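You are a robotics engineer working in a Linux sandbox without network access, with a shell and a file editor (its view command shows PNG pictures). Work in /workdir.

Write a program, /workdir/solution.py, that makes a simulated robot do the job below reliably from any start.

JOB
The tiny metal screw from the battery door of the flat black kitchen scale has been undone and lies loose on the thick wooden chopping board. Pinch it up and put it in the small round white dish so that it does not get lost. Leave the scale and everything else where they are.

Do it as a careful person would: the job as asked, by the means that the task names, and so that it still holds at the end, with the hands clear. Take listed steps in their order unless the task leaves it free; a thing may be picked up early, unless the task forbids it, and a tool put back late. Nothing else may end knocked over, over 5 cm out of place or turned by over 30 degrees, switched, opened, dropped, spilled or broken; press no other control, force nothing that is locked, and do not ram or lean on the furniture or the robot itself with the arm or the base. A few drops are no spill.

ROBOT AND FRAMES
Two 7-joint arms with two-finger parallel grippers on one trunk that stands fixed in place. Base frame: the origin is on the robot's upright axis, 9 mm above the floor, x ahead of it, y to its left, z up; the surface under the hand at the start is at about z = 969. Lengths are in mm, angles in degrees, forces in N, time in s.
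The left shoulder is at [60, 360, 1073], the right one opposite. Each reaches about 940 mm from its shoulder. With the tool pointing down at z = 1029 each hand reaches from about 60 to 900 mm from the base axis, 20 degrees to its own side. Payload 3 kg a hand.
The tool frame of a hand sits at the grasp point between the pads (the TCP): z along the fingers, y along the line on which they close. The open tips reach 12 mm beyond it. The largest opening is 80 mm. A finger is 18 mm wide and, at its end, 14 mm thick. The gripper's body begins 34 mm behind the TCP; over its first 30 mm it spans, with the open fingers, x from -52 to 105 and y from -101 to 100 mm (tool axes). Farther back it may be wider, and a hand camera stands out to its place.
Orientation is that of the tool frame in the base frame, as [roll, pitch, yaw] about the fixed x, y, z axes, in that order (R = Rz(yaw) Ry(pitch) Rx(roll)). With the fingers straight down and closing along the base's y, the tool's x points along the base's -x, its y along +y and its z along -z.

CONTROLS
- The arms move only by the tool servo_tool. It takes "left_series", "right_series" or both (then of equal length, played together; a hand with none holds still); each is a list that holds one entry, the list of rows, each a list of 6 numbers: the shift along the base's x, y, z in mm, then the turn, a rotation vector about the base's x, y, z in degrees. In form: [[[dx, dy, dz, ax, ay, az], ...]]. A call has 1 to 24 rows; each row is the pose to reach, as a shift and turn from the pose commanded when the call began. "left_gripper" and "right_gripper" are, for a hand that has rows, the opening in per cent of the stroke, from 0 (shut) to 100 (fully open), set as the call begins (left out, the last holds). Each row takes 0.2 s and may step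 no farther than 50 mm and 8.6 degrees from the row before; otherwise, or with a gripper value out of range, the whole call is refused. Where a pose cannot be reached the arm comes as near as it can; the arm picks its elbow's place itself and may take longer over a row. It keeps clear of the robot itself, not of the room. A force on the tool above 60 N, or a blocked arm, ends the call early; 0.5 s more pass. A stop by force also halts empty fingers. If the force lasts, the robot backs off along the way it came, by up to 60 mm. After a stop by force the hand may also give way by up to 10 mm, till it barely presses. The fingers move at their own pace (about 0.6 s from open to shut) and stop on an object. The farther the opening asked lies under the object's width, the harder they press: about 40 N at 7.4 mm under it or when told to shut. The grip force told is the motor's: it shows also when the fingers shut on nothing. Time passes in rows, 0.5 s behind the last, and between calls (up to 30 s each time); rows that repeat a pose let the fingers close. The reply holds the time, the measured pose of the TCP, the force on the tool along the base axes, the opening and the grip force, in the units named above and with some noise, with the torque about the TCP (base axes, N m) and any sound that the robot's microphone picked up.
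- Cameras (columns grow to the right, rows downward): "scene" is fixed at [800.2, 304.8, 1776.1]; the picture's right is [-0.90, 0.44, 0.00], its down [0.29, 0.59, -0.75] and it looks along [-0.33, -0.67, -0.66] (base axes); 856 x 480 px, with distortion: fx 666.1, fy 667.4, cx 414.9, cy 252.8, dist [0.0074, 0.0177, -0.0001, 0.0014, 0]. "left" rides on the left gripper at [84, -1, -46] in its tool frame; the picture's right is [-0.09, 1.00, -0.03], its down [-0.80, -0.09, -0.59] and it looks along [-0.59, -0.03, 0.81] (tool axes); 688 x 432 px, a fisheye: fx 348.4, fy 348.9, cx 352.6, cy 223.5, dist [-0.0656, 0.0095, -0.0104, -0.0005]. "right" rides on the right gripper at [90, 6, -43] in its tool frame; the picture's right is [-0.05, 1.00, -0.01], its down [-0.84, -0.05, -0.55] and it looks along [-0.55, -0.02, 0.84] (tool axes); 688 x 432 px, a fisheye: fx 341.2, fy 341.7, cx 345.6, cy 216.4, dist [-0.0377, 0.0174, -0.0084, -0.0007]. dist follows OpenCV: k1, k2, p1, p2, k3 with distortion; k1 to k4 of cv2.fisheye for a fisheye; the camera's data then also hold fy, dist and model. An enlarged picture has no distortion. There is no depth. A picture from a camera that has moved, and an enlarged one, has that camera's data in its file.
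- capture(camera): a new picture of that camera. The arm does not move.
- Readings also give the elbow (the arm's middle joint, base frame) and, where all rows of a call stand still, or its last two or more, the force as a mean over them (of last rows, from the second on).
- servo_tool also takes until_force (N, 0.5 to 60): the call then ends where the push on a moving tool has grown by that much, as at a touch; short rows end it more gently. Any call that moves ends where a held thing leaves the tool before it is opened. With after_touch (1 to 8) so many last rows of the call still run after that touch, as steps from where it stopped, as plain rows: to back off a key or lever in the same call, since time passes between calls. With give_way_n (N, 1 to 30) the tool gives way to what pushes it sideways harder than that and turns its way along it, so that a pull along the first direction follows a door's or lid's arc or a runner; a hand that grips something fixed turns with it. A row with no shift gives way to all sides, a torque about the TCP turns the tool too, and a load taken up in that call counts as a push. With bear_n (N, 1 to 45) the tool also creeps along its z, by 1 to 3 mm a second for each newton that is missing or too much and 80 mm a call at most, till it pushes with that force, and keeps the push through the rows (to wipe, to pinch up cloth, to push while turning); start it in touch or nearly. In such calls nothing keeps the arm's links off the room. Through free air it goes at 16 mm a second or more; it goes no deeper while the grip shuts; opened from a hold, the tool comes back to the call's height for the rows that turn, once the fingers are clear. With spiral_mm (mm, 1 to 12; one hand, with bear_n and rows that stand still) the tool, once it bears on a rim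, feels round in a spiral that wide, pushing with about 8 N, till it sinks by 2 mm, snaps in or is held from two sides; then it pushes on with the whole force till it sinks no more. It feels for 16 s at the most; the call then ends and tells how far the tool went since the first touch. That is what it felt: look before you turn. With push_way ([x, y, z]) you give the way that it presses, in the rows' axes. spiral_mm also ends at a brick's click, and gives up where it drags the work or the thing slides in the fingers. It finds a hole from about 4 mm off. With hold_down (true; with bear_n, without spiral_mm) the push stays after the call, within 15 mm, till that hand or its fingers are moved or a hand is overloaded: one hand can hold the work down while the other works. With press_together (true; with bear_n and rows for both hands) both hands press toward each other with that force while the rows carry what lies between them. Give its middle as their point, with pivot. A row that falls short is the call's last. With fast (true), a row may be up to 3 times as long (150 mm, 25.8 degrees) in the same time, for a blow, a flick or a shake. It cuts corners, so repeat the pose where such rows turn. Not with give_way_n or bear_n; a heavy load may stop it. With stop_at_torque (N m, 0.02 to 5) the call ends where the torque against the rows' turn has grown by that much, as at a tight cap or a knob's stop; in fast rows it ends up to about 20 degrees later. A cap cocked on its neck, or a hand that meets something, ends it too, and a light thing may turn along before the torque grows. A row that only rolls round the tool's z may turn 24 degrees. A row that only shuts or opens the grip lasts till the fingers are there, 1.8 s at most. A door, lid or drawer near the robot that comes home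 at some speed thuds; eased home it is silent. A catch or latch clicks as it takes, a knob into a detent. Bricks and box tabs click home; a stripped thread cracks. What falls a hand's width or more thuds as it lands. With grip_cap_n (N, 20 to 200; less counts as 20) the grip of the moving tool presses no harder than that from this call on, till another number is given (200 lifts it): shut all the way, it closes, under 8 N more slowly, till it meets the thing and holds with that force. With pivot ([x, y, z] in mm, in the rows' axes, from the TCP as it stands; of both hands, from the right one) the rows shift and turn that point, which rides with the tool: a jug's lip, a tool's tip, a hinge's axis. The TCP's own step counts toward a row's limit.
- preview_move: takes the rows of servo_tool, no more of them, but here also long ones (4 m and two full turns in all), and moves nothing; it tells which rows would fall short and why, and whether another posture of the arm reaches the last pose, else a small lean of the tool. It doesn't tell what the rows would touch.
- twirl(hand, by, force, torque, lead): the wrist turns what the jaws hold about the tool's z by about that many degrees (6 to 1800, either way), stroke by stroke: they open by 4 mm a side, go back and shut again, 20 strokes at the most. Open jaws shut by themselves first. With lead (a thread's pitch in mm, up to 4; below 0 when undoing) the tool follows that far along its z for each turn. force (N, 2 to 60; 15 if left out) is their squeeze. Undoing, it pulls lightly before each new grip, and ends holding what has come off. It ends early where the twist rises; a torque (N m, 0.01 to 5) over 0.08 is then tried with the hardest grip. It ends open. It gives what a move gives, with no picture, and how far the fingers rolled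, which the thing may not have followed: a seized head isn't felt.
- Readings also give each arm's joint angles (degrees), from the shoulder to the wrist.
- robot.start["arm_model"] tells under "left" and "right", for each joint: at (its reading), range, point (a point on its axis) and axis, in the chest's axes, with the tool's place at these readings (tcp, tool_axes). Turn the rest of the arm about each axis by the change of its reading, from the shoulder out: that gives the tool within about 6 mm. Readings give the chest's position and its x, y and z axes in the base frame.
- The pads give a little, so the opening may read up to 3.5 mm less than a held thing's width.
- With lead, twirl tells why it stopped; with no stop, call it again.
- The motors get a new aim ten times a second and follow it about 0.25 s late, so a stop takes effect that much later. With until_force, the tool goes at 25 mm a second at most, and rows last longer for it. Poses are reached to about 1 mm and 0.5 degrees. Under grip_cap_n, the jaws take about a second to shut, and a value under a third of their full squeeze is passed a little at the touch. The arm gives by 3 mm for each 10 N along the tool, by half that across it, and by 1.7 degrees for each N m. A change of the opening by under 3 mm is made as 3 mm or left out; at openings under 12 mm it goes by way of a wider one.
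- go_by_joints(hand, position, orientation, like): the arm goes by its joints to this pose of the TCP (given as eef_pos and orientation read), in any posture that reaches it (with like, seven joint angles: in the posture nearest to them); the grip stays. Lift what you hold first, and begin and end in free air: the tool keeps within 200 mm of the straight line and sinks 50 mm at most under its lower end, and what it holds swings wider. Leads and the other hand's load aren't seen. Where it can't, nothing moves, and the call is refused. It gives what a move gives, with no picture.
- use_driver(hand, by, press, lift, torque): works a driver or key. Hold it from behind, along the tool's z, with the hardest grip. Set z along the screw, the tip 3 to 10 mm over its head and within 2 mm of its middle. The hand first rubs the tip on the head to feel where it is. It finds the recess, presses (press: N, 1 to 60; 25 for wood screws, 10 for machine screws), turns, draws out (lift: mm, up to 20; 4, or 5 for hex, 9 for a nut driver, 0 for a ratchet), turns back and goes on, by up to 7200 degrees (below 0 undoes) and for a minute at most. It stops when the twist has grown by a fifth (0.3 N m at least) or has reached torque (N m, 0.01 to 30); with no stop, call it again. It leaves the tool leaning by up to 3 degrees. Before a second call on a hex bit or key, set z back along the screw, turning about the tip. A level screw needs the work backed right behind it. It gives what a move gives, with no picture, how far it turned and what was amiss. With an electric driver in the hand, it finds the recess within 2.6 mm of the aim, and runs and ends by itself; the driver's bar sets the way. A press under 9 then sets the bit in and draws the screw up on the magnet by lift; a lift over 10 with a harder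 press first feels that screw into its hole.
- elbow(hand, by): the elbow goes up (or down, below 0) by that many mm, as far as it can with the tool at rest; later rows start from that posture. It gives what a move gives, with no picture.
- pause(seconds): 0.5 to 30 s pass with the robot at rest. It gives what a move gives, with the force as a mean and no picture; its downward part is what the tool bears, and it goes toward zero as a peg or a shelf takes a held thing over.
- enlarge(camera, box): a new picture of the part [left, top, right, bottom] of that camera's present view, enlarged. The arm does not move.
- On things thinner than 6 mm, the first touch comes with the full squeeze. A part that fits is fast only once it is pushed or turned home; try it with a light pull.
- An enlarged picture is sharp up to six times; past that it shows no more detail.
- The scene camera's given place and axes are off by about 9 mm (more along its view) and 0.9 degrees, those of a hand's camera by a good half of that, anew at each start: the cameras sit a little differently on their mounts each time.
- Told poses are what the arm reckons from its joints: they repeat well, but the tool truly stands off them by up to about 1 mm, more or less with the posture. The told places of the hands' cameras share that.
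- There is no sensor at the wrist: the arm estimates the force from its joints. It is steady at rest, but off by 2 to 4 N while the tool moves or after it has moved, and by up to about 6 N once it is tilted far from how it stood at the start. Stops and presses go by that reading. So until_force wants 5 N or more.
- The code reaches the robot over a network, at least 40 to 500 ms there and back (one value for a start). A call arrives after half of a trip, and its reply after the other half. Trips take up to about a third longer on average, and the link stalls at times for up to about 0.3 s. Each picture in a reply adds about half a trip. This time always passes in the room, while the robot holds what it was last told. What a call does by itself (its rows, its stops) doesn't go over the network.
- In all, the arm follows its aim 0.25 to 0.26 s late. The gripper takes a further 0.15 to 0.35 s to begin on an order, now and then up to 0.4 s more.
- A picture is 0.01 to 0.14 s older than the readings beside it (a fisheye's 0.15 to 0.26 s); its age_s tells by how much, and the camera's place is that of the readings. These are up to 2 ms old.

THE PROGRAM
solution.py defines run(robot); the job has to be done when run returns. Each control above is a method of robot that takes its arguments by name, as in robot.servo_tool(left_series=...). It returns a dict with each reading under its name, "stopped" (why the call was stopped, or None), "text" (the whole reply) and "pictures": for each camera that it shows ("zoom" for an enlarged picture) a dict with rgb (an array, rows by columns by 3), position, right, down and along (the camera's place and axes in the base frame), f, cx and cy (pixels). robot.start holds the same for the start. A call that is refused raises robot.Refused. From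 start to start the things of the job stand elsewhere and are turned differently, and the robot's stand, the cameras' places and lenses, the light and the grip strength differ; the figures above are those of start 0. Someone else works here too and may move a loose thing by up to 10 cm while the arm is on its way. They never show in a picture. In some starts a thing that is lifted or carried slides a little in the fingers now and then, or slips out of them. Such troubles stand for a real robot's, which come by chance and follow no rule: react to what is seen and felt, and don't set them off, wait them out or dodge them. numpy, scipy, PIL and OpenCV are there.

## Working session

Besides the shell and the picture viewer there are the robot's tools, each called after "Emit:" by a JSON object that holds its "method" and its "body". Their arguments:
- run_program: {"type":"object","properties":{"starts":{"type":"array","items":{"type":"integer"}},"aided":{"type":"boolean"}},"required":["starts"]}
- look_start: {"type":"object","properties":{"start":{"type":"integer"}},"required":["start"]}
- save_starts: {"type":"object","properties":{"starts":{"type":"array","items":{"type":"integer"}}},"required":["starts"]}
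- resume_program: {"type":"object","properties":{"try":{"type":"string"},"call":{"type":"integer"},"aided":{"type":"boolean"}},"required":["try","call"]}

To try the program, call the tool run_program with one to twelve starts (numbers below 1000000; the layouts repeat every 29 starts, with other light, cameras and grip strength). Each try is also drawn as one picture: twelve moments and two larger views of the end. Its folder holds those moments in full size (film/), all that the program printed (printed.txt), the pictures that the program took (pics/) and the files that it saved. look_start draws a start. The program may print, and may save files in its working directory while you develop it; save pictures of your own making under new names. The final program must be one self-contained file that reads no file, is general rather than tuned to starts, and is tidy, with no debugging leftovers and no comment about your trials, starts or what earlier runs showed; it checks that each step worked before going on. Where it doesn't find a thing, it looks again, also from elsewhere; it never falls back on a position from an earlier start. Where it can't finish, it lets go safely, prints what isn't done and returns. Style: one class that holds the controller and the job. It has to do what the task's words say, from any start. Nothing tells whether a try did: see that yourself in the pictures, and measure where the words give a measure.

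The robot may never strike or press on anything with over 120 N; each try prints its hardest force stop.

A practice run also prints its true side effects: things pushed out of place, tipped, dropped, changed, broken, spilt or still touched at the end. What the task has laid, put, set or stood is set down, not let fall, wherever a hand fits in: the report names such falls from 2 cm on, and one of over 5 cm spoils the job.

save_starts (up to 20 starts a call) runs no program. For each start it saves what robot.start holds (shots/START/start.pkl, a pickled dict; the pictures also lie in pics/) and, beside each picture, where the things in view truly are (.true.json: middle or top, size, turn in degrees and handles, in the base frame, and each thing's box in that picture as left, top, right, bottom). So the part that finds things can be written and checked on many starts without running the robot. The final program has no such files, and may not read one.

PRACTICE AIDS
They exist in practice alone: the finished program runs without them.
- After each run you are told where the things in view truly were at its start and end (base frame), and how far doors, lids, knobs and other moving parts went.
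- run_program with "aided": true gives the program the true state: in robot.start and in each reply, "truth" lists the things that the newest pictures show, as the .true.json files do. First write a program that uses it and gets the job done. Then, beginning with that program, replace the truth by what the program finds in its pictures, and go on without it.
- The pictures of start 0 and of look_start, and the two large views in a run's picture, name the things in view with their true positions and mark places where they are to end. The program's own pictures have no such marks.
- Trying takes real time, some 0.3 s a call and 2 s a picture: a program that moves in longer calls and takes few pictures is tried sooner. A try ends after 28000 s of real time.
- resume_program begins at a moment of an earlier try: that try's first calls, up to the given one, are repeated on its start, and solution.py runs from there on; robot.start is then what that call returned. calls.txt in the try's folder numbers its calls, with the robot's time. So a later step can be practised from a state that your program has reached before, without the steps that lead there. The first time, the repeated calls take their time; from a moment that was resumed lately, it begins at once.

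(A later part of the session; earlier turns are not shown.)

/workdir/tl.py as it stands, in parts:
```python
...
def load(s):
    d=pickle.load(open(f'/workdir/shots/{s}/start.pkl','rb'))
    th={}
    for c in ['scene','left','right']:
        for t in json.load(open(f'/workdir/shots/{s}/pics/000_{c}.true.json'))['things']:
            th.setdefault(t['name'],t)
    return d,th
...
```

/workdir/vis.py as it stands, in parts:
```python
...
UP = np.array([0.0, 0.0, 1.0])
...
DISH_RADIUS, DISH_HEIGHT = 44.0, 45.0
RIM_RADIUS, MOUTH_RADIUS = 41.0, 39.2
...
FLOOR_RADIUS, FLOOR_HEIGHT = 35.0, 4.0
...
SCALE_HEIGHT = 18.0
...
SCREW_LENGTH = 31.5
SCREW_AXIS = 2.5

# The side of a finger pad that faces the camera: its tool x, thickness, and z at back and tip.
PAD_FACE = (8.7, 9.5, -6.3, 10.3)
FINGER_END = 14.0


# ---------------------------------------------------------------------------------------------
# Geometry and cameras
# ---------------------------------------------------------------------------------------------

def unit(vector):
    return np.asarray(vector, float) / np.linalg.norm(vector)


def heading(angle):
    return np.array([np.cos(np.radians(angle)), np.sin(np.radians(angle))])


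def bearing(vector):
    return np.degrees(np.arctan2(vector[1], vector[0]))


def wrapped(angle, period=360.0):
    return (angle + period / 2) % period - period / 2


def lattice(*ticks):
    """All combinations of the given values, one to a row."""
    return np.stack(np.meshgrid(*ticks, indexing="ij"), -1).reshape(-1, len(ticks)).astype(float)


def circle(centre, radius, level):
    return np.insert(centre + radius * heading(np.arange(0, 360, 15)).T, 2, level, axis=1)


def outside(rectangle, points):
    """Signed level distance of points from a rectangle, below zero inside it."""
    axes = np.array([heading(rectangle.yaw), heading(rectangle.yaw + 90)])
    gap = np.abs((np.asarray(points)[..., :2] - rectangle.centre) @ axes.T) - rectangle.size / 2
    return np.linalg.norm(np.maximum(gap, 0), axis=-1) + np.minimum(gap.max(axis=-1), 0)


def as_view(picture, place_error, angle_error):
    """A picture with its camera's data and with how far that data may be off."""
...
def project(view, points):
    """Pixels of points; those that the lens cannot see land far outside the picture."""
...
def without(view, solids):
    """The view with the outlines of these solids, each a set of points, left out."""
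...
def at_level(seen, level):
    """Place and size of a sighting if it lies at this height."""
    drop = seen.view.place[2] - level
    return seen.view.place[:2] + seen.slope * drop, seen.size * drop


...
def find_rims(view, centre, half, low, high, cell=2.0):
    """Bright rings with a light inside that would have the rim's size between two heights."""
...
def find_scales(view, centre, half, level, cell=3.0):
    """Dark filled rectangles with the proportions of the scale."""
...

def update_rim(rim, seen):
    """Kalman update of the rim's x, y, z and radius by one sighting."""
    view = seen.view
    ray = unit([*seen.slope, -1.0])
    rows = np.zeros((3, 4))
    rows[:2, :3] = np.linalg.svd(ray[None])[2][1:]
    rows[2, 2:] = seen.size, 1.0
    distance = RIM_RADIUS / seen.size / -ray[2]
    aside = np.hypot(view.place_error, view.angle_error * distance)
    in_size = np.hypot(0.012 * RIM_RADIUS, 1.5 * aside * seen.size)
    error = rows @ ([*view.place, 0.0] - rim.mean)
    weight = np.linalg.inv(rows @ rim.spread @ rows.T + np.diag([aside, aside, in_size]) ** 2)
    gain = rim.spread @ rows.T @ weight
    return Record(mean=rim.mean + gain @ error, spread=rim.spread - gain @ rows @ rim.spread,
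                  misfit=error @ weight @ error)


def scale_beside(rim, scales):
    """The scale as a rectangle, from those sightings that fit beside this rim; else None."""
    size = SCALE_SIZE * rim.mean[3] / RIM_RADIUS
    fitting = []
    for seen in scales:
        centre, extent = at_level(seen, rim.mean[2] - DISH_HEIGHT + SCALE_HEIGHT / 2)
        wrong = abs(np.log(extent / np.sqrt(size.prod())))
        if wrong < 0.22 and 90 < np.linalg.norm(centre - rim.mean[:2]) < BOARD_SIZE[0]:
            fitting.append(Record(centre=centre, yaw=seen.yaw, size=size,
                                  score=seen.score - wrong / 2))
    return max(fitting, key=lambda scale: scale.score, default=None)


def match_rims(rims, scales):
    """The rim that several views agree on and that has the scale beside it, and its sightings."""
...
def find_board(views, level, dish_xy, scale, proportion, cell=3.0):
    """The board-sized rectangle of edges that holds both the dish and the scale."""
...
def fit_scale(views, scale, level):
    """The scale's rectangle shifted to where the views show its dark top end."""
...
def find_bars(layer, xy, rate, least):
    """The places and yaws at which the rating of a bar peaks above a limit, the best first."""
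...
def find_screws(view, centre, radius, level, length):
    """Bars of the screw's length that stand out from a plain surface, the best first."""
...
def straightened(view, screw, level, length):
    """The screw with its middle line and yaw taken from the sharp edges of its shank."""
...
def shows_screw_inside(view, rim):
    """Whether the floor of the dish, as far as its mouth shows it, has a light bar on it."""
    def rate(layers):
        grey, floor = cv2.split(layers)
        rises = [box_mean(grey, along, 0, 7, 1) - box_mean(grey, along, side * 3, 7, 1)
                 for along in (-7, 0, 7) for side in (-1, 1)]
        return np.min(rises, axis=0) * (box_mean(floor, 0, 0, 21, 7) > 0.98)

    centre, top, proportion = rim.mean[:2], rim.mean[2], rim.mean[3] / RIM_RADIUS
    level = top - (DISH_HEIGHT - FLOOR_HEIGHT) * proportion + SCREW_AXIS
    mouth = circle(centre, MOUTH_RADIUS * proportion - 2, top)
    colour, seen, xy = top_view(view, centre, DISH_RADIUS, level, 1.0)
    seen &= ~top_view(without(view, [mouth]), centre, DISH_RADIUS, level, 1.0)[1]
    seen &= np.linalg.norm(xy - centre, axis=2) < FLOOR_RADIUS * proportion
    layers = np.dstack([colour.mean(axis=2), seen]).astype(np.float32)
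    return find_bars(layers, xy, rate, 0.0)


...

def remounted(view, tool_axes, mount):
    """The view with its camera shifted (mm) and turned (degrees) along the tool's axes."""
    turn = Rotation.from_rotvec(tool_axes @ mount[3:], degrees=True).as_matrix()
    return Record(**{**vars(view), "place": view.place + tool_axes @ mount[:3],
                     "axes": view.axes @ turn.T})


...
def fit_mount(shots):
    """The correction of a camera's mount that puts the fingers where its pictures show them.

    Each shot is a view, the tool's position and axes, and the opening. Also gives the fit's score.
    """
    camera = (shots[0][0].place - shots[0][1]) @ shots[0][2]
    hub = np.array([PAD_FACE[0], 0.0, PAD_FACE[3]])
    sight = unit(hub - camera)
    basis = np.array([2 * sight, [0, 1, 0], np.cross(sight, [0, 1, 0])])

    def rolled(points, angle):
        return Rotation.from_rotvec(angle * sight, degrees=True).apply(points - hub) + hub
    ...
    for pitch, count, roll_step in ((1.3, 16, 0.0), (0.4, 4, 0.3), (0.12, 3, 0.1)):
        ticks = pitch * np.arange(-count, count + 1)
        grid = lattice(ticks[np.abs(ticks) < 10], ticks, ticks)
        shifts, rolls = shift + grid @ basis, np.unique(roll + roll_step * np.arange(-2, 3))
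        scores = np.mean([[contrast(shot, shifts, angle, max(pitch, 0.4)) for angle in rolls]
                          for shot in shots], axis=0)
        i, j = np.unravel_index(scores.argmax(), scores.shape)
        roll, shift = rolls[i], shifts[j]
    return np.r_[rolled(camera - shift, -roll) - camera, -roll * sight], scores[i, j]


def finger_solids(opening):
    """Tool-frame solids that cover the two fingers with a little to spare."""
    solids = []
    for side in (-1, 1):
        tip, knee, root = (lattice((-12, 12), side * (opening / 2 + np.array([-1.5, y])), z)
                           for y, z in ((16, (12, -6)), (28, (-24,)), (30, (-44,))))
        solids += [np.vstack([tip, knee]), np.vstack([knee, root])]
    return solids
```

```bash
cd /workdir && export OMP_NUM_THREADS=1 OPENBLAS_NUM_THREADS=1 && python - <<'E'
s=open('vis.py').read()
s=s.replace("    return find_bars(layers, xy, rate, 0.0)\n","    return bool(find_bars(layers, xy, rate, 0.1))\n")
s=s[:s.index("\n\ndef finger_solids")]
a=s.index("def update_rim"); b=s.index("def scale_beside")
s=s[:a]+'''def corrected(rim, rows, values, errors):
    """Kalman update of the rim's x, y, z and radius by measured combinations of them."""
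    error = values - rows @ rim.mean
    weight = np.linalg.inv(rows @ rim.spread @ rows.T + np.diag(errors) ** 2)
    gain = rim.spread @ rows.T @ weight
    return Record(mean=rim.mean + gain @ error, spread=rim.spread - gain @ rows @ rim.spread,
                  misfit=error @ weight @ error)


def update_rim(rim, seen):
    """The rim after one more sighting, which tells the ray it lies on and how large it looks."""
    view = seen.view
    ray = unit([*seen.slope, -1.0])
    rows = np.zeros((3, 4))
    rows[:2, :3] = np.linalg.svd(ray[None])[2][1:]
    rows[2, 2:] = seen.size, 1.0
    distance = RIM_RADIUS / seen.size / -ray[2]
    aside = np.hypot(view.place_error, view.angle_error * distance)
    in_size = np.hypot(0.012 * RIM_RADIUS, 1.5 * aside * seen.size)
    return corrected(rim, rows, rows @ [*view.place, 0.0], [aside, aside, in_size])


'''+s[b:]
s=s.replace("SCREW_AXIS = 2.5\n","""SCREW_AXIS = 2.5

# The height of the board as a combination of the rim's x, y, z and radius.
BOARD_FROM_RIM = np.array([0.0, 0.0, 1.0, -DISH_HEIGHT / RIM_RADIUS])
""")
s=s.replace("FINGER_END = 14.0\n","""FINGER_END = 14.0

SHOULDERS = {"left": np.array([60.0, 360.0, 1073.0]), "right": np.array([60.0, -360.0, 1073.0])}
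WRIST_BACK, WRIST_ASIDE, WRIST_REACH = 207.0, 88.0, 704.0
TWIST_LIMIT = 145.0
TIP, TIP_HALF_WIDTH = 12.0, 9.0
CAMERA_BACK, CAMERA_UP = 87.0, 45.0
WIDE_OPEN, LET_GO = 80.0, 10.0

# Over the board the tool stays this low, which keeps the wrist under the wall cupboards.
LOOK_HEIGHT = 82.0
RIM_CLEARANCE = 6.0
TOUCH_FORCE = 6.0
ATTEMPTS = 12
""")
open('vis.py','w').write(s)
E
cat > ctl.py <<'E'


# ---------------------------------------------------------------------------------------------
# The hand
#
# A pose is the TCP's x, y and z, the yaw toward which the camera looks, and the lean: a level
# vector that tells which way and by how many degrees the fingers point off the vertical.
# ---------------------------------------------------------------------------------------------

def make_poses(xy, z, yaw, lean=(0.0, 0.0)):
    return np.stack(np.broadcast_arrays(*np.transpose(xy), z, yaw, *np.transpose(lean)), -1)


def raised(pose, by):
    return pose + [0.0, 0.0, by, 0.0, 0.0, 0.0]


def tool_axes(poses):
    lean = Rotation.from_rotvec(poses[..., 4:] @ [[0, -1, 0], [1, 0, 0]], degrees=True)
    turn = Rotation.from_rotvec(poses[..., 3:4] * UP, degrees=True)
    return (lean * turn).as_matrix() * [-1, 1, -1]


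def azimuth(hand, xy):
    return bearing((xy - SHOULDERS[hand][:2]).T)


def read_pose(readings, hand):
    position = np.array(readings[f"{hand}_eef_pos"], float)
    axes = Rotation.from_euler("xyz", readings[f"{hand}_orientation"], degrees=True).as_matrix()
    lean = heading(bearing(axes[:, 2])) * np.degrees(np.arccos(min(-axes[2, 2], 1.0)))
    turn = axes.T @ tool_axes(make_poses(position[:2], 0.0, 0.0, lean))
    ahead = azimuth(hand, position[:2])
    return make_poses(position[:2], position[2], ahead + wrapped(bearing(turn[:, 0]) - ahead), lean)


def wrist_distance(hand, poses):
    """How far the arm has to stretch from its shoulder for these poses."""
    along = tool_axes(poses)[..., 2]
    wrist = poses[..., :3] - WRIST_BACK * along - SHOULDERS[hand]
    aside = np.linalg.norm(np.cross(wrist, along), axis=-1)
    return np.hypot((wrist * along).sum(axis=-1), aside - WRIST_ASIDE)


def finger_points(heights, spare=0.0):
    """Tool-frame points on the shut fingers at these tool z, one set for each finger."""
    points = lattice((-1, 0, 1), (0, 0.5, 1), heights)
    points[:, 0] *= np.interp(points[:, 2], (-24, -6), (10.5, TIP_HALF_WIDTH)) + spare
    points[:, 1] *= np.interp(points[:, 2], (-24, -6), (26.4, 14.5)) + 2 * spare
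    return np.array([(points - [0, spare, 0]) * [1, side, 1] for side in (-1, 1)])


def opened(fingers, openings):
    return fingers + np.multiply.outer(openings, [[[0, -0.5, 0]], [[0, 0.5, 0]]])


def hand_points(poses, openings):
    """Points on the fingers, and on the housing, camera and wrist, for each pose."""
    fingers = opened(finger_points(np.linspace(-34, TIP, 9)), openings * np.ones(len(poses)))
    span = np.linspace(-101, 101, 21)
    body = np.vstack([lattice(np.linspace(-19, 19, 5), span, [-34]),
                      lattice((-25, 25), span, [-60]),
                      lattice((-52, -40, -28), (-17, 0, 17), [-38]),
                      lattice((68, 84, 100), (-22, 0, 22), [-33]),
                      lattice([112], (-22, 0, 22), [-45]),
                      circle(0, 55, -150), circle(0, 55, -290)])
    turned = tool_axes(poses).transpose(0, 2, 1)
    return (poses[:, None, :3] + local @ turned
            for local in (fingers.reshape(len(poses), -1, 3), body))


def standing(xy, level, yaw, lean, pad_x=0.0):
    """Poses whose fingertips stand on this level, with the pads' point at pad_x over xy."""
    poses = make_poses(xy, level, yaw, lean)
    x, y, z = np.moveaxis(tool_axes(poses), -1, 0)
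    poses[:, :2] -= (TIP * z + np.reshape(pad_x, (-1, 1)) * x)[:, :2]
    poses[:, 2] += TIP_HALF_WIDTH * np.abs(x[:, 2]) + FINGER_END * np.abs(y[:, 2]) - TIP * z[:, 2]
    return poses


# ---------------------------------------------------------------------------------------------
# The controller and the job
# ---------------------------------------------------------------------------------------------

class ScrewJob:
    """Finds the things, pinches the screw up, sets it down in the dish and checks each step."""

    def __init__(self, robot):
        self.robot = robot
        self.readings = robot.start
        self.poses = {hand: read_pose(robot.start, hand) for hand in SHOULDERS}
        self.shots = {hand: [] for hand in SHOULDERS}
        self.mounts = {hand: np.zeros(6) for hand in SHOULDERS}
        self.hand = self.gate = self.rim = self.scale = self.board = self.picked_at = None
        self.shut = self.released = self.seen_inside = False
        self.leads, self.misses, self.blocked_yaws = [], [], []

    @property
    def pose(self):
        return self.poses[self.hand]

    @property
    def opening(self):
        return self.readings[f"{self.hand}_opening"]

    @property
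    def holding(self):
        return self.shut and self.opening > 0.7

    @property
    def dish(self):
        return self.rim.mean[:2]

    @property
    def proportion(self):
        return self.rim.mean[3] / RIM_RADIUS

    @property
    def level(self):
        """The height of the board's top."""
        return BOARD_FROM_RIM @ self.rim.mean

    # Moving

    def move(self, goal, hand=None, step=30.0, rest=1, opening=None, touch=None):
        """Go straight to a pose. Tells whether a touch ended the move; any other stop raises."""
        hand = hand or self.hand
        start = self.poses[hand]
        way = goal - start
        count = int(np.ceil(max(np.linalg.norm(way[:3]) / step, np.linalg.norm(way[3:]) / 8, 1)))
        path = start + np.outer(np.minimum(np.arange(1, count + rest + 1) / count, 1), way)
        options = {} if touch is None else {"until_force": touch}
        if opening is not None:
            options[f"{hand}_gripper"] = float(100 * opening / WIDE_OPEN)
            self.shut = opening == 0
        for part in np.array_split(path, (len(path) + 19) // 20):
            turns = Rotation.from_matrix(tool_axes(part) @ tool_axes(self.poses[hand]).T)
            rows = np.c_[part[:, :3] - self.poses[hand][:3], turns.as_rotvec(degrees=True)]
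            self.readings = self.robot.servo_tool(**{f"{hand}_series": [rows.tolist()]}, **options)
            reached, stopped = read_pose(self.readings, hand), self.readings["stopped"]
            strayed = stopped or np.abs(reached - part[-1]).max() > 1.5
            self.poses[hand] = reached if strayed else part[-1]
            if stopped and touch is None:
                raise RuntimeError(stopped)
            if stopped:
                return True
        return False

    def grip(self, opening):
        self.move(self.pose, rest=3, opening=opening)

    def above(self, pose):
        """The pose at the height where the whole hand just clears the dish's rim."""
        lowest = min(points[..., 2].min() for points in hand_points(pose[None], LET_GO))
        return raised(pose, self.rim.mean[2] + RIM_CLEARANCE + self.doubt() - lowest)

    def doubt(self):
        """How far the board's height may be off."""
        return min(2 * np.sqrt(BOARD_FROM_RIM @ self.rim.spread @ BOARD_FROM_RIM), 15.0)

    def rise(self):
        clear = self.above(self.pose)
        if clear[2] > self.pose[2] + 1:
            self.move(clear, step=15)

    def lower(self, pose):
        """Feel down to a pose; gives how far above it the tool touched, or None with no touch."""
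        margin = 5 + 1.5 * self.doubt()
        touched = (self.pose[2] > pose[2] + margin
                   and self.move(raised(pose, margin), step=5, touch=TOUCH_FORCE + 1))
        if touched or self.move(raised(pose, -margin), step=1, rest=0, touch=TOUCH_FORCE):
            return self.pose[2] - pose[2]
        return None

    # Looking

    def view(self, camera, picture):
        """A picture as a view; a hand's camera is set right, and its fingers are left out."""
        if camera == "scene":
            return as_view(picture, 7.0, 0.9)
        pose, opening = read_pose(self.readings, camera), self.readings[f"{camera}_opening"]
        view, axes, shots = as_view(picture, 1.0, 0.5), tool_axes(pose), self.shots[camera]
        if view.model == "fisheye" and opening > 0.9 * WIDE_OPEN and len(shots) < 4:
            shots.append((view, pose[:3], axes, opening))
            self.mounts[camera] = fit_mount(shots)
        solids = [pose[:3] + solid @ axes.T for heights in ((TIP, -6, -24), (-24, -44))
                  for solid in opened(finger_points(heights, spare=2.0), opening)]
        return without(remounted(view, axes, self.mounts[camera]), solids)

    def capture(self, camera):
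        return self.view(camera, self.robot.capture(camera=camera)["pictures"][camera])

    def enlarge(self, view, points):
        """An enlarged picture of the part of the hand's present view that holds these points."""
        pixels = project(view, points)
        pixels = np.clip(pixels[pixels[:, 0] > -1e4], 0, np.array(view.clear.shape[::-1]) - 1)
        box = np.r_[pixels.min(axis=0), pixels.max(axis=0)].astype(int).tolist()
        reply = self.robot.enlarge(camera=self.hand, box=box)
        return self.view(self.hand, reply["pictures"]["zoom"])

    def track_dish(self, view):
        """Take the dish's place anew from this view, if it shows the dish."""
        seen = fit_dish(view, self.rim, 135)
        shift = np.linalg.norm(at_level(seen, self.rim.mean[2])[0] - self.dish)
        if seen.score < (0.42 if shift < 12 else 0.5):
            return False
        self.rim.spread = self.rim.spread + np.diag([1e4, 1e4, 0.0, 0.0])
        self.rim = update_rim(self.rim, seen)
        return True

    def look_from(self, pose):
        """The view from a pose, and whether it shows the dish, standing still."""
        self.rise()
        self.move(pose, step=20 if self.holding else 30, rest=3,
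                  opening=None if self.holding else WIDE_OPEN)
        for _ in range(4):
            before, view = self.dish, self.capture(self.hand)
            if not self.track_dish(view):
                break
            if np.linalg.norm(self.dish - before) < 10:
                return view, True
        return view, False

    def screws_in(self, view):
        """What may be the screw on the board in this view, the likeliest first."""
        level, length = self.level + SCREW_AXIS, SCREW_LENGTH * self.proportion
        dish = [circle(self.dish, DISH_RADIUS * self.proportion + 1.5, z)
                for z in (level, self.rim.mean[2])]
        view = without(view, [np.vstack(dish)])
        screws = find_screws(view, self.board.centre, self.board.size[0] * 0.6, level, length)
        for screw in screws:
            screw.score -= (np.interp(outside(self.board, screw.xy), (-30, -10, 10), (0, 0.25, 1))
                            + np.interp(outside(self.scale, screw.xy), (-5, 0, 25), (1, 0.15, 0))
                            + 0.1 * sum(np.linalg.norm(screw.xy - xy) < 10 for xy in self.misses))
        screws = [straightened(view, screw, level, length)
                  for screw in screws if screw.score > 0.36]
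        return sorted(screws, key=lambda screw: -screw.score)

    # Choosing poses

    def clearance(self, fingers, body):
        """The least gap from these hand points to the dish and the scale, for each pose."""
        gaps = [body[..., 2] - self.level]
        for points, hollow in ((fingers, MOUTH_RADIUS), (body, -np.inf)):
            radius, z = np.linalg.norm(points[..., :2] - self.dish, axis=-1), points[..., 2]
            gaps.append(np.max([radius - DISH_RADIUS * self.proportion,
                                hollow * self.proportion - radius,
                                2 * (z - self.rim.mean[2])], axis=0))
            gaps.append(np.maximum(outside(self.scale, points) - 3,
                                   z - self.level - SCALE_HEIGHT * self.proportion - 3))
        return np.hstack(gaps).min(axis=1)

    def strain(self, poses, openings, room=5.0):
        """The cost of poses: for lack of room, for reach and twist, and for leaving the board.

        Tall things stand round the board, so only its side toward the robot counts as free.
        """
        fingers, body = hand_points(poses, openings)
        front = heading(self.board.yaw + 90)
        front *= np.sign(front @ (self.gate[:2] - self.board.centre))
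        free = Record(centre=self.board.centre + 150 * front, yaw=self.board.yaw,
                      size=self.board.size + [0, 300])
        twist = np.abs(poses[:, 3] - azimuth(self.hand, poses[:, :2]))
        return (0.4 * np.maximum(room - self.clearance(fingers, body), 0) ** 2
                + 0.3 * np.maximum(outside(free, body).max(axis=1) - 20, 0)
                + 5.0 * np.maximum(wrist_distance(self.hand, poses) - WRIST_REACH, 0)
                + 0.02 * twist + 1000 * (twist > TWIST_LIMIT)
                + 8.0 * sum(np.abs(poses[:, 3] - yaw) < 15 for yaw in self.blocked_yaws))

    def plan_view(self, xy, yaw=None, past=0.0, height=None):
        """An upright pose, if possible at this yaw, whose camera sees a place clear of the dish."""
        ahead = azimuth(self.hand, xy)
        yaw = ahead if yaw is None else yaw
        turn, short = lattice(np.arange(-180, 181, 15), np.arange(0, 200, 10)).T
        tool = xy + past * heading(yaw + turn).T - np.outer(short, heading(ahead))
        poses = make_poses(tool, height or self.level + LOOK_HEIGHT, yaw + turn)
        cost = self.strain(poses, WIDE_OPEN) + 0.15 * np.abs(turn) + 0.4 * short
        if np.linalg.norm(xy - self.dish) > FLOOR_RADIUS:
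            to_camera = tool - CAMERA_BACK * heading(yaw + turn).T - xy
            at_rim = xy + to_camera * DISH_HEIGHT / (LOOK_HEIGHT + CAMERA_UP)
            gap = np.linalg.norm(at_rim - self.dish, axis=1) - DISH_RADIUS * self.proportion
            cost += 2.0 * np.maximum(20 - gap, 0)
        return poses[cost.argmin()]

    def plan_pinch(self, screw):
        """The best pinch: across the shank where there is room, else askew, leant or end to end."""
        pitches = np.arange(-25, 26, 5)
        turn, skew, pitch, shift, play = np.vstack([
            lattice((0, 180), np.arange(-30, 31, 10), pitches, np.arange(-9, 10, 3), (4, 7)),
            lattice((90, 270), (-8, 0, 8), pitches, (-3, 0, 3), (5, 8))]).T
        endwise = turn % 180 > 0
        ahead = azimuth(self.hand, screw.xy)
        yaw = ahead + wrapped(screw.yaw + turn + skew - ahead)
        low_corner = np.clip(pitch / 10, -1, 1)
        pad_x = np.where(endwise, np.clip(4 * low_corner + shift, -5, 5), 6 * low_corner)
        xy = screw.xy + np.outer(shift * ~endwise, heading(screw.yaw))
        poses = standing(xy, self.level, yaw, (pitch * heading(yaw)).T, pad_x)
        openings = 2 * play + np.where(endwise, SCREW_LENGTH * self.proportion,
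                                       8 + 2 * TIP_HALF_WIDTH * np.tan(np.radians(np.abs(skew))))
        firm = ~endwise & (np.abs(pitch) <= 5) & (np.abs(shift) <= 6)
        cost = (self.strain(poses, openings) + 6 * ~firm + 0.25 * np.abs(pitch)
                + np.where(endwise, 0.4, 0.12) * np.abs(skew) + 0.3 * np.abs(shift) - 0.7 * play)
        best = cost.argmin()
        return Record(pose=poses[best], opening=openings[best], firm=firm[best])

    def plan_shift(self, screw):
        """A level shift of the tool that takes the screw to where a plain pinch has room."""
        distance, angle = lattice(np.arange(10, 131, 10), np.arange(0, 360, 15)).T
        shifts = make_poses((distance * heading(angle)).T, 0.0, 0.0)
        xy = screw.xy + shifts[:, :2]
        ahead = azimuth(self.hand, xy)
        plain = make_poses(xy, self.level + TIP, ahead + wrapped(screw.yaw - ahead, 180))
        on_the_way = [self.strain(self.pose + share * shifts, self.opening + 12)
                      for share in np.linspace(0.1, 1, 10)]
        cost = (self.strain(plain, 24.0, room=14.0) + np.max(on_the_way, axis=0) + on_the_way[-1]
                + np.maximum(outside(self.board, xy) + 50, 0) + 0.05 * distance)
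        return shifts[cost.argmin()]

    def plan_release(self):
        """The pose in the dish at which to let go, and how far its tips stay above the floor."""
        ahead = azimuth(self.hand, self.dish)
        turn, lean, offset, gap = lattice(np.arange(-90, 91, 15), np.arange(0, 37, 3),
                                          np.arange(-9, 10, 3), np.arange(0, 16, 3)).T
        floor = self.level + FLOOR_HEIGHT * self.proportion
        poses = standing(self.dish + np.outer(offset, heading(ahead)), floor + gap, ahead + turn,
                         np.outer(lean, heading(ahead)))
        cost = (self.strain(poses, LET_GO) + 0.3 * lean + 0.4 * np.abs(offset) + gap
                + 0.02 * np.abs(poses[:, 3] - self.pose[3]))
        return poses[cost.argmin()], gap[cost.argmin()]

    # The job

    def find_workplace(self):
        """Find the dish with the scale beside it, turning the hands to look again if need be."""
        top = min(pose[2] for pose in self.poses.values())
        views = [self.view(camera, picture) for camera, picture in self.readings["pictures"].items()]
        rims, scales = [], []
        for turn in (0, 35, -70):
            if turn:
                for hand, pose in list(self.poses.items()):
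                    self.move(pose + make_poses((-30.0, 0.0), 0.0, turn), hand, rest=2)
                views = [self.capture(camera) for camera in ("scene", *SHOULDERS)]
            for view in views:
                drops = (view.place[2] - top + np.array([380, 120])) * [1.12, 0.89]
                rims += find_rims(view, (560, 0), 620, *(view.place[2] - drops))
                scales += find_scales(view, (560, 0), 800, top - 270)
            self.rim, sightings = match_rims(rims, scales)
            if self.rim:
                self.scale = scale_beside(self.rim, scales)
                return sightings
        raise RuntimeError("the dish and the scale were not found")

    def survey(self, sightings):
        """Look over the board from in front of the cupboards, and come down there."""
        self.hand, idle = sorted(SHOULDERS, key=lambda hand: np.linalg.norm(
            self.dish - SHOULDERS[hand][:2]))
        stretch = self.poses[idle][:2] - SHOULDERS[idle][:2]
        if np.linalg.norm(stretch) > 430:
            self.move(self.poses[idle] + make_poses(400 * unit(stretch) - stretch, 0.0, 0.0), idle)
        shoulder, ahead = SHOULDERS[self.hand][:2], azimuth(self.hand, self.dish)
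        gate = shoulder + heading(ahead) * max(310, np.linalg.norm(self.dish - shoulder) - 380)
        self.move(make_poses(gate, self.pose[2], ahead), rest=2, opening=WIDE_OPEN)

        for seen in sightings:
            seen.view.place[:2] += self.dish - at_level(seen, self.rim.mean[2])[0]
        views = [seen.view for seen in sightings] + [self.capture(self.hand)]
        close = self.enlarge(views[-1], circle(self.dish, 200, self.level))
        self.track_dish(close)
        self.scale = fit_scale(views, self.scale, self.level + SCALE_HEIGHT / 2)
        self.board = find_board(views, self.level, self.dish, self.scale, self.proportion)
        if self.board is None:
            raise RuntimeError("the chopping board was not found")
        self.leads = self.screws_in(close)[:2]
        self.gate = make_poses(gate, self.level + LOOK_HEIGHT, ahead)
        self.move(self.gate)

    def search_spots(self):
        """Places to look at, round the dish and over the board, the nearest first."""
        axes = np.array([heading(self.board.yaw), heading(self.board.yaw + 90)])
        spots = [*(self.dish + 75 * heading(self.board.yaw + np.arange(0, 360, 60)).T),
                 *(self.board.centre + lattice((-0.3, 0, 0.3), (-0.25, 0.25)) * self.board.size @ axes)]
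        spots = [xy for xy in spots if outside(self.board, xy) < -10 < outside(self.scale, xy)]
        return sorted(spots, key=lambda xy: np.linalg.norm(xy - self.pose[:2]))

    def find_screw(self):
        """The screw as seen from close above it; None if it is not on the board."""
        spots, looked_at = self.search_spots(), []
        while self.leads or spots:
            if self.leads:
                lead = self.leads.pop(0)
                xy, yaw = lead.xy, self.plan_pinch(lead).pose[3]
                looked_at.append(xy)
            else:
                xy, yaw = spots.pop(0), None
            screws = self.screws_in(self.look_from(self.plan_view(xy, yaw))[0])
            for screw in screws:
                if yaw is not None and np.linalg.norm(screw.xy - xy) < 25:
                    return screw
                if all(np.linalg.norm(screw.xy - other) >= 25 for other in looked_at):
                    self.leads.insert(0, screw)
                    break
        return None

    def pinch(self, screw):
        """Pinch the screw. If there is no room for a firm pinch, only move it out into the open."""
        plan = self.plan_pinch(screw)
        self.leads, self.released = [screw], False
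        self.move(self.above(plan.pose), rest=3, opening=plan.opening)
        early = self.lower(plan.pose)
        if early is None or early > 3 + 1.5 * self.doubt():
            self.blocked_yaws.append(plan.pose[3])
            raise RuntimeError("the fingertips did not come down on the board")
        self.move(raised(self.pose, -0.5), rest=4, opening=0)
        if not self.holding:
            self.misses.append(screw.xy)
            raise RuntimeError("the fingers shut on nothing")
        self.rim = corrected(self.rim, BOARD_FROM_RIM[None], self.level + early, [0.3])
        self.picked_at, self.blocked_yaws = self.pose, []
        if not plan.firm or self.opening > 9:
            shift = self.plan_shift(screw)
            self.move(raised(self.pose, 5), step=2)
            self.move(self.pose + shift, step=8)
            screw.xy = screw.xy + shift[:2]
            self.lower(self.picked_at + shift)
            self.let_go()

    def let_go(self):
        self.move(raised(self.pose, 1.0), rest=0)
        self.grip(max(self.opening + 7, LET_GO))
        self.rise()

    def set_down(self):
        """Carry the screw low over to the dish, lower it to the floor and let go."""
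        self.rise()
        for turn, past, height in ((0, 0, self.pose[2]), (0, -40, None), (60, 0, None),
                                   (-60, 0, None), (0, -110, None)):
            yaw = self.plan_release()[0][3] + turn
            if self.look_from(self.plan_view(self.dish, yaw, past, height))[1]:
                break
        else:
            raise RuntimeError("the dish is not in sight")
        pose, gap = self.plan_release()
        self.move(self.above(pose), step=15)
        if gap:
            self.move(pose, step=3, touch=TOUCH_FORCE + 1)
        else:
            self.lower(pose)
        if not self.holding:
            raise RuntimeError("the screw slipped out of the fingers")
        if self.pose[2] - pose[2] > 6:
            self.blocked_yaws.append(pose[3])
            raise RuntimeError("the fingers did not get down into the dish")
        self.let_go()
        self.leads, self.released = [], True

    def sees_screw_in_dish(self):
        for turn in (0, 70):
            view, found = self.look_from(self.plan_view(self.dish, self.pose[3] + turn, past=30))
            if found and shows_screw_inside(view, self.rim):
                return True
            self.leads = self.screws_in(view)[:1] or self.leads
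            if found and not self.released:
                break
        return False

    def attempt(self):
        """One go at whatever is still to do; tells whether the screw now lies in the dish."""
        if not self.holding:
            screw = self.find_screw()
            if screw is None:
                return self.sees_screw_in_dish() or self.released
            self.pinch(screw)
        if not self.holding:
            return False
        self.set_down()
        return self.sees_screw_in_dish()

    def withdraw(self):
        """Put back what is still held, and take the hand away from the things."""
        self.rise()
        if self.holding:
            self.move(self.above(self.picked_at), step=20)
            self.lower(self.picked_at)
            self.let_go()
        self.move(self.gate, opening=WIDE_OPEN)

    def run(self):
        done = False
        try:
            self.survey(self.find_workplace())
            for _ in range(ATTEMPTS):
                try:
                    done = self.attempt()
                except RuntimeError as trouble:
                    print(f"Trying again: {trouble}")
                if done:
                    break
            self.withdraw()
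        except (RuntimeError, self.robot.Refused) as trouble:
            print(f"Stopped: {trouble}")
        print("The screw lies in the dish." if done else "Not done: the screw is not in the dish.")


def run(robot):
    ScrewJob(robot).run()
E
python - <<'E'
s=open('vis.py').read()
s=s.replace("def remounted(view, tool_axes, mount)","def remounted(view, axes, mount)").replace("tool_axes @ mount","axes @ mount")
s=s.replace(", and the opening. Also gives the fit's score.",", and the opening.").replace("-roll * sight], scores[i, j]","-roll * sight]")
open('vis.py','w').write(s)
E
cat > dev.py <<'E'


# ---- practice instrumentation ----
import pickle as _pk, time as _tm, traceback as _tb
_T=[]; _L=[]; _TH={}
def _r(a): return np.round(np.asarray(a,float),1).tolist()
class _Spy:
    def __init__(s,r): s.r=r; s.start=r.start; s.Refused=r.Refused; _L.append(('start',{},r.start)); s.th(r.start)
    def th(s,L):
        for t in L.get('truth',[]): _TH[t['name']]=t
    def __getattr__(s,n):
        def f(**k):
            L=getattr(s.r,n)(**k); _L.append((n,k,L)); s.th(L); return L
        return f
def _wrap(name,fmt):
    g=getattr(ScrewJob,name)
    def f(self,*a,**k):
        try: o=g(self,*a,**k)
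        except RuntimeError as e: _T.append(f'!! {name}: {str(e)[:70]} at {_r(self.pose) if self.hand else ""}'); raise
        try: _T.append(fmt(self,o,*a,**k))
        except Exception as e: _T.append(f'fmt {name} {e!r}')
        return o
    setattr(ScrewJob,name,f)
def _tr(n): return f" TRUE {_TH[n]['centre']} {_TH[n]['yaw']}" if n in _TH else ''
def _mv(s,o,goal,hand=None,**k):
    h=hand or s.hand; L=s.readings
    return f"  t{L['clock']} move {_r(goal)} err {_r(read_pose(L,h)-goal)} F{L[h+'_wrist_force']} o{L[h+'_opening']} {'TOUCH' if o else ''} {[(q,L[q]) for q in L if 'leant' in q or 'sound' in q] or ''}"
_wrap('move',_mv)
_fd=fit_dish
def fit_dish(*a):
    o=_fd(*a); _TH['_s']=o.score; return o
_wrap('track_dish',lambda s,o,v:f"dish {o} {_TH['_s']:.2f} {_r(s.rim.mean)} level {s.level:.1f} doubt {s.doubt():.1f} p {s.proportion:.3f}"+_tr('ramekin'))
_wrap('screws_in',lambda s,o,v:f"screws {[(_r(c.xy),round(c.yaw),round(float(c.score),2)) for c in o]}"+_tr('screw'))
_wrap('plan_pinch',lambda s,o,c:f"plan_pinch {_r(o.pose)} open {o.opening:.0f} firm {o.firm} rel {wrapped(o.pose[3]-c.yaw,180):.0f} clear {s.clearance(*hand_points(o.pose[None],o.opening))[0]:.1f}")
_wrap('plan_release',lambda s,o:f"plan_release {_r(o[0])} gap {o[1]} clear {s.clearance(*hand_points(o[0][None],LET_GO))[0]:.1f}")
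_wrap('plan_shift',lambda s,o,c:f"plan_shift {_r(o[:2])}")
_wrap('find_workplace',lambda s,o:f"workplace {_r(s.rim.mean)} level {s.level:.1f} n {len(o)}")
_wrap('survey',lambda s,o,g:f"survey {s.hand} board {_r(s.board.centre)} {s.board.yaw} scale {_r(s.scale.centre)} mount {_r(s.mounts[s.hand])}")
_wrap('sees_screw_in_dish',lambda s,o:f"in dish {o}")
_wrap('lower',lambda s,o,p:f"lower {o}")
_run=run
def run(robot):
    try: _run(_Spy(robot))
    except Exception: _T.append(_tb.format_exc()); raise
    finally:
        if not getattr(robot,'offline',False): _pk.dump(_L,open('log.pkl','wb')); open('txt.txt','w').write('\n'.join(_T)+'\n')
E
sed -i "s/if not getattr(robot,'offline',False): //" dev.py
cat > build.sh <<'E'
#!/bin/sh
cd /workdir; cat vis.py ctl.py > final.py
if [ "$1" = final ]; then cp final.py solution.py; else cat final.py dev.py $1 > solution.py; fi
python -c "import solution"
E
chmod +x build.sh; ./build.sh; python - <<'E'
from final import *
for p in ([500,-200,1000,40,10,-5.],[500,-200,1000,-100,0,0.],[700,-100,1000,150,-20,12.]):
    p=np.array(p); e=Rotation.from_matrix(tool_axes(p)).as_euler('xyz',degrees=True)
    print(read_pose({'right_eef_pos':p[:3],'right_orientation':e},'right').round(2))
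from tl import *
d,_=load(0); print(read_pose(d,'left'), d['pictures'].keys())
E
```

```text
[ 500. -200. 1000.   40.   10.   -5.]
[ 500. -200. 1000. -100.    0.   -0.]
[ 700. -100. 1000.  150.  -20.   12.]
[ 4.07900000e+02  4.71000000e+01  1.37210000e+03  7.10542736e-15
 -0.00000000e+00 -0.00000000e+00] dict_keys(['scene', 'right', 'left'])
```

Emit:
{"method": "run_program", "body": {"starts": [0,26,16], "aided": true}}

```text
start 0: the program ran to its end; ended at 57 s after 24 calls; force stops 0; side effects: none; picture: runs/010_start0/film.png
truly, at the start (base frame, mm): screw middle [678.0, -227.0, 1031.0], turned -50.0 degrees; ramekin middle [807.0, -276.0, 1052.0], turned -38.0 degrees; kitchen scale middle [606.0, -379.0, 1037.0], turned 46.0 degrees; kitchen scale tare button middle [703.0, -401.0, 1048.0], slid to -0.0 (shut 0.0, open 2.0); pepper mill button middle [774.0, -690.0, 1148.0], slid to -0.0 (shut 0.0, open 2.0); chopping board middle [675.0, -301.0, 998.0], turned -134.0 degrees
truly, at the end (base frame, mm): screw middle [809.0, -273.0, 1035.0], turned -99.0 degrees; ramekin middle [807.0, -276.0, 1052.0], turned -38.0 degrees; kitchen scale middle [606.0, -379.0, 1037.0], turned 46.0 degrees; chopping board middle [675.0, -301.0, 998.0], turned -134.0 degrees; kitchen scale tare button middle [703.0, -401.0, 1048.0], slid to -0.0 (shut 0.0, open 2.0); oven mode dial middle [221.0, -502.0, 857.0], turned to -0.0 degrees (shut 0.0, open 270.0)
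truly, parts that move: kitchen scale tare button slides from 0 (shut) to 2 (open) mm: -0 at the start, -0 to -0 on the way, -0 at the end; pepper mill button slides from 0 (shut) to 2 (open) mm: -0 at the start, -0 to -0 on the way, -0 at the end; oven mode dial turns from 0 (shut) to 270 (open) degrees: -0 at the start, -0 to -0 on the way, -0 at the end; microwave start button slides from 0 (shut) to 2 (open) mm: -0 at the start, -0 to -0 on the way, -0 at the end; microwave time dial turns from 0 (shut) to 240 (open) degrees: 0 at the start, 0 to 0 on the way, 0 at the end; microwave stop button slides from 0 (shut) to 2 (open) mm: -0 at the start, -0 to -0 on the way, -0 at the end; toaster cancel button slides from 0 (shut) to 2 (open) mm: -0 at the start, -0 to -0 on the way, -0 at the end; toaster lever slides from 0 (shut) to 82 (open) mm: -0 at the start, -0 to -0 on the way, -0 at the end
The screw lies in the dish.

start 26: the program ran to its end; ended at 341 s after 148 calls; force stops 0; side effects: none; picture: runs/010_start26/film.png
truly, at the start (base frame, mm): screw middle [581.0, 287.0, 900.0], turned -99.0 degrees; ramekin middle [561.0, 345.0, 917.0], turned 111.0 degrees; microwave stop button middle [693.0, 626.0, 979.0], slid to -0.0 (shut 0.0, open 2.0); microwave door middle [553.0, 757.0, 971.0], turned to 0.0 degrees (shut 0.0, open 100.0); microwave start button middle [721.0, 603.0, 979.0], slid to -0.0 (shut 0.0, open 2.0); microwave time dial middle [702.0, 608.0, 912.0], turned to 0.0 degrees (shut 0.0, open 240.0); speaker middle [649.0, 846.0, 1112.0], turned -39.0 degrees; speaker stand middle [679.0, 831.0, 1147.0], turned -39.0 degrees; kitchen scale middle [674.0, 161.0, 905.0], turned 100.0 degrees; chopping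 board middle [654.0, 248.0, 871.0], turned -80.0 degrees; microwave middle [678.0, 831.0, 965.0], turned -39.0 degrees
truly, at the end (base frame, mm): screw middle [551.0, 363.0, 903.0], turned -88.0 degrees; ramekin middle [555.0, 337.0, 917.0], turned 119.0 degrees; chopping board middle [654.0, 248.0, 871.0], turned -80.0 degrees; kitchen scale middle [674.0, 161.0, 905.0], turned 100.0 degrees; kitchen scale tare button middle [738.0, 218.0, 914.0], slid to -0.0 (shut 0.0, open 2.0); microwave stop button middle [693.0, 626.0, 979.0], slid to -0.0 (shut 0.0, open 2.0); microwave time dial middle [702.0, 608.0, 912.0], turned to 0.0 degrees (shut 0.0, open 240.0); microwave start button middle [721.0, 603.0, 979.0], slid to -0.0 (shut 0.0, open 2.0); microwave door middle [553.0, 757.0, 971.0], turned to 0.0 degrees (shut 0.0, open 100.0)
truly, parts that move: microwave stop button slides from 0 (shut) to 2 (open) mm: -0 at the start, -0 to -0 on the way, -0 at the end; microwave door turns from 0 (shut) to 100 (open) degrees: 0 at the start, 0 to 0 on the way, 0 at the end; microwave start button slides from 0 (shut) to 2 (open) mm: -0 at the start, -0 to -0 on the way, -0 at the end; microwave time dial turns from 0 (shut) to 240 (open) degrees: 0 at the start, 0 to 0 on the way, 0 at the end; kitchen scale tare button slides from 0 (shut) to 2 (open) mm: -0 at the start, -0 to -0 on the way, -0 at the end; toaster cancel button slides from 0 (shut) to 2 (open) mm: -0 at the start, -0 to -0 on the way, -0 at the end; pepper mill button slides from 0 (shut) to 2 (open) mm: -0 at the start, -0 to -0 on the way, -0 at the end; toaster lever slides from 0 (shut) to 70 (open) mm: -0 at the start, -0 to -0 on the way, -0 at the end
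Trying again: the dish is not in sight
Trying again: the dish is not in sight
Trying again: the dish is not in sight
Trying again: the dish is not in sight
Trying again: the dish is not in sight
Trying again: the dish is not in sight
Trying again: the dish is not in sight
Trying again: the dish is not in sight
Trying again: the dish is not in sight
Trying again: the dish is not in sight
Trying again: the dish is not in sight
Not done: the screw is not in the dish.

start 16: the program ran to its end; ended at 78 s after 36 calls; force stops 0; side effects: none; picture: runs/010_start16/film.png
truly, at the start (base frame, mm): screw middle [646.0, 408.0, 1028.0], turned 176.0 degrees; ramekin middle [749.0, 414.0, 1048.0], turned 104.0 degrees; kitchen scale middle [711.0, 218.0, 1034.0], turned 88.0 degrees; microwave door middle [615.0, 800.0, 1110.0], turned to 0.0 degrees (shut 0.0, open 100.0)
truly, at the end (base frame, mm): screw middle [751.0, 414.0, 1032.0], turned 95.0 degrees; ramekin middle [749.0, 414.0, 1048.0], turned 104.0 degrees; chopping board middle [709.0, 321.0, 995.0], turned -92.0 degrees; kitchen scale middle [711.0, 218.0, 1034.0], turned 88.0 degrees; kitchen scale tare button middle [797.0, 267.0, 1044.0], slid to -0.0 (shut 0.0, open 2.0)
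truly, parts that move: microwave door turns from 0 (shut) to 100 (open) degrees: 0 at the start, 0 to 0 on the way, 0 at the end; kitchen scale tare button slides from 0 (shut) to 2 (open) mm: -0 at the start, -0 to -0 on the way, -0 at the end; microwave start button slides from 0 (shut) to 2 (open) mm: -0 at the start, -0 to -0 on the way, -0 at the end; microwave time dial turns from 0 (shut) to 240 (open) degrees: 0 at the start, 0 to 0 on the way, 0 at the end; microwave stop button slides from 0 (shut) to 2 (open) mm: -0 at the start, -0 to -0 on the way, -0 at the end; toaster cancel button slides from 0 (shut) to 2 (open) mm: -0 at the start, -0 to -0 on the way, -0 at the end; toaster lever slides from 0 (shut) to 81 (open) mm: -0 at the start, -0 to -0 on the way, -0 at the end; toaster browning dial turns from 0 (shut) to 250 (open) degrees: 100 at the start, 100 to 100 on the way, 100 at the end
The screw lies in the dish.
```

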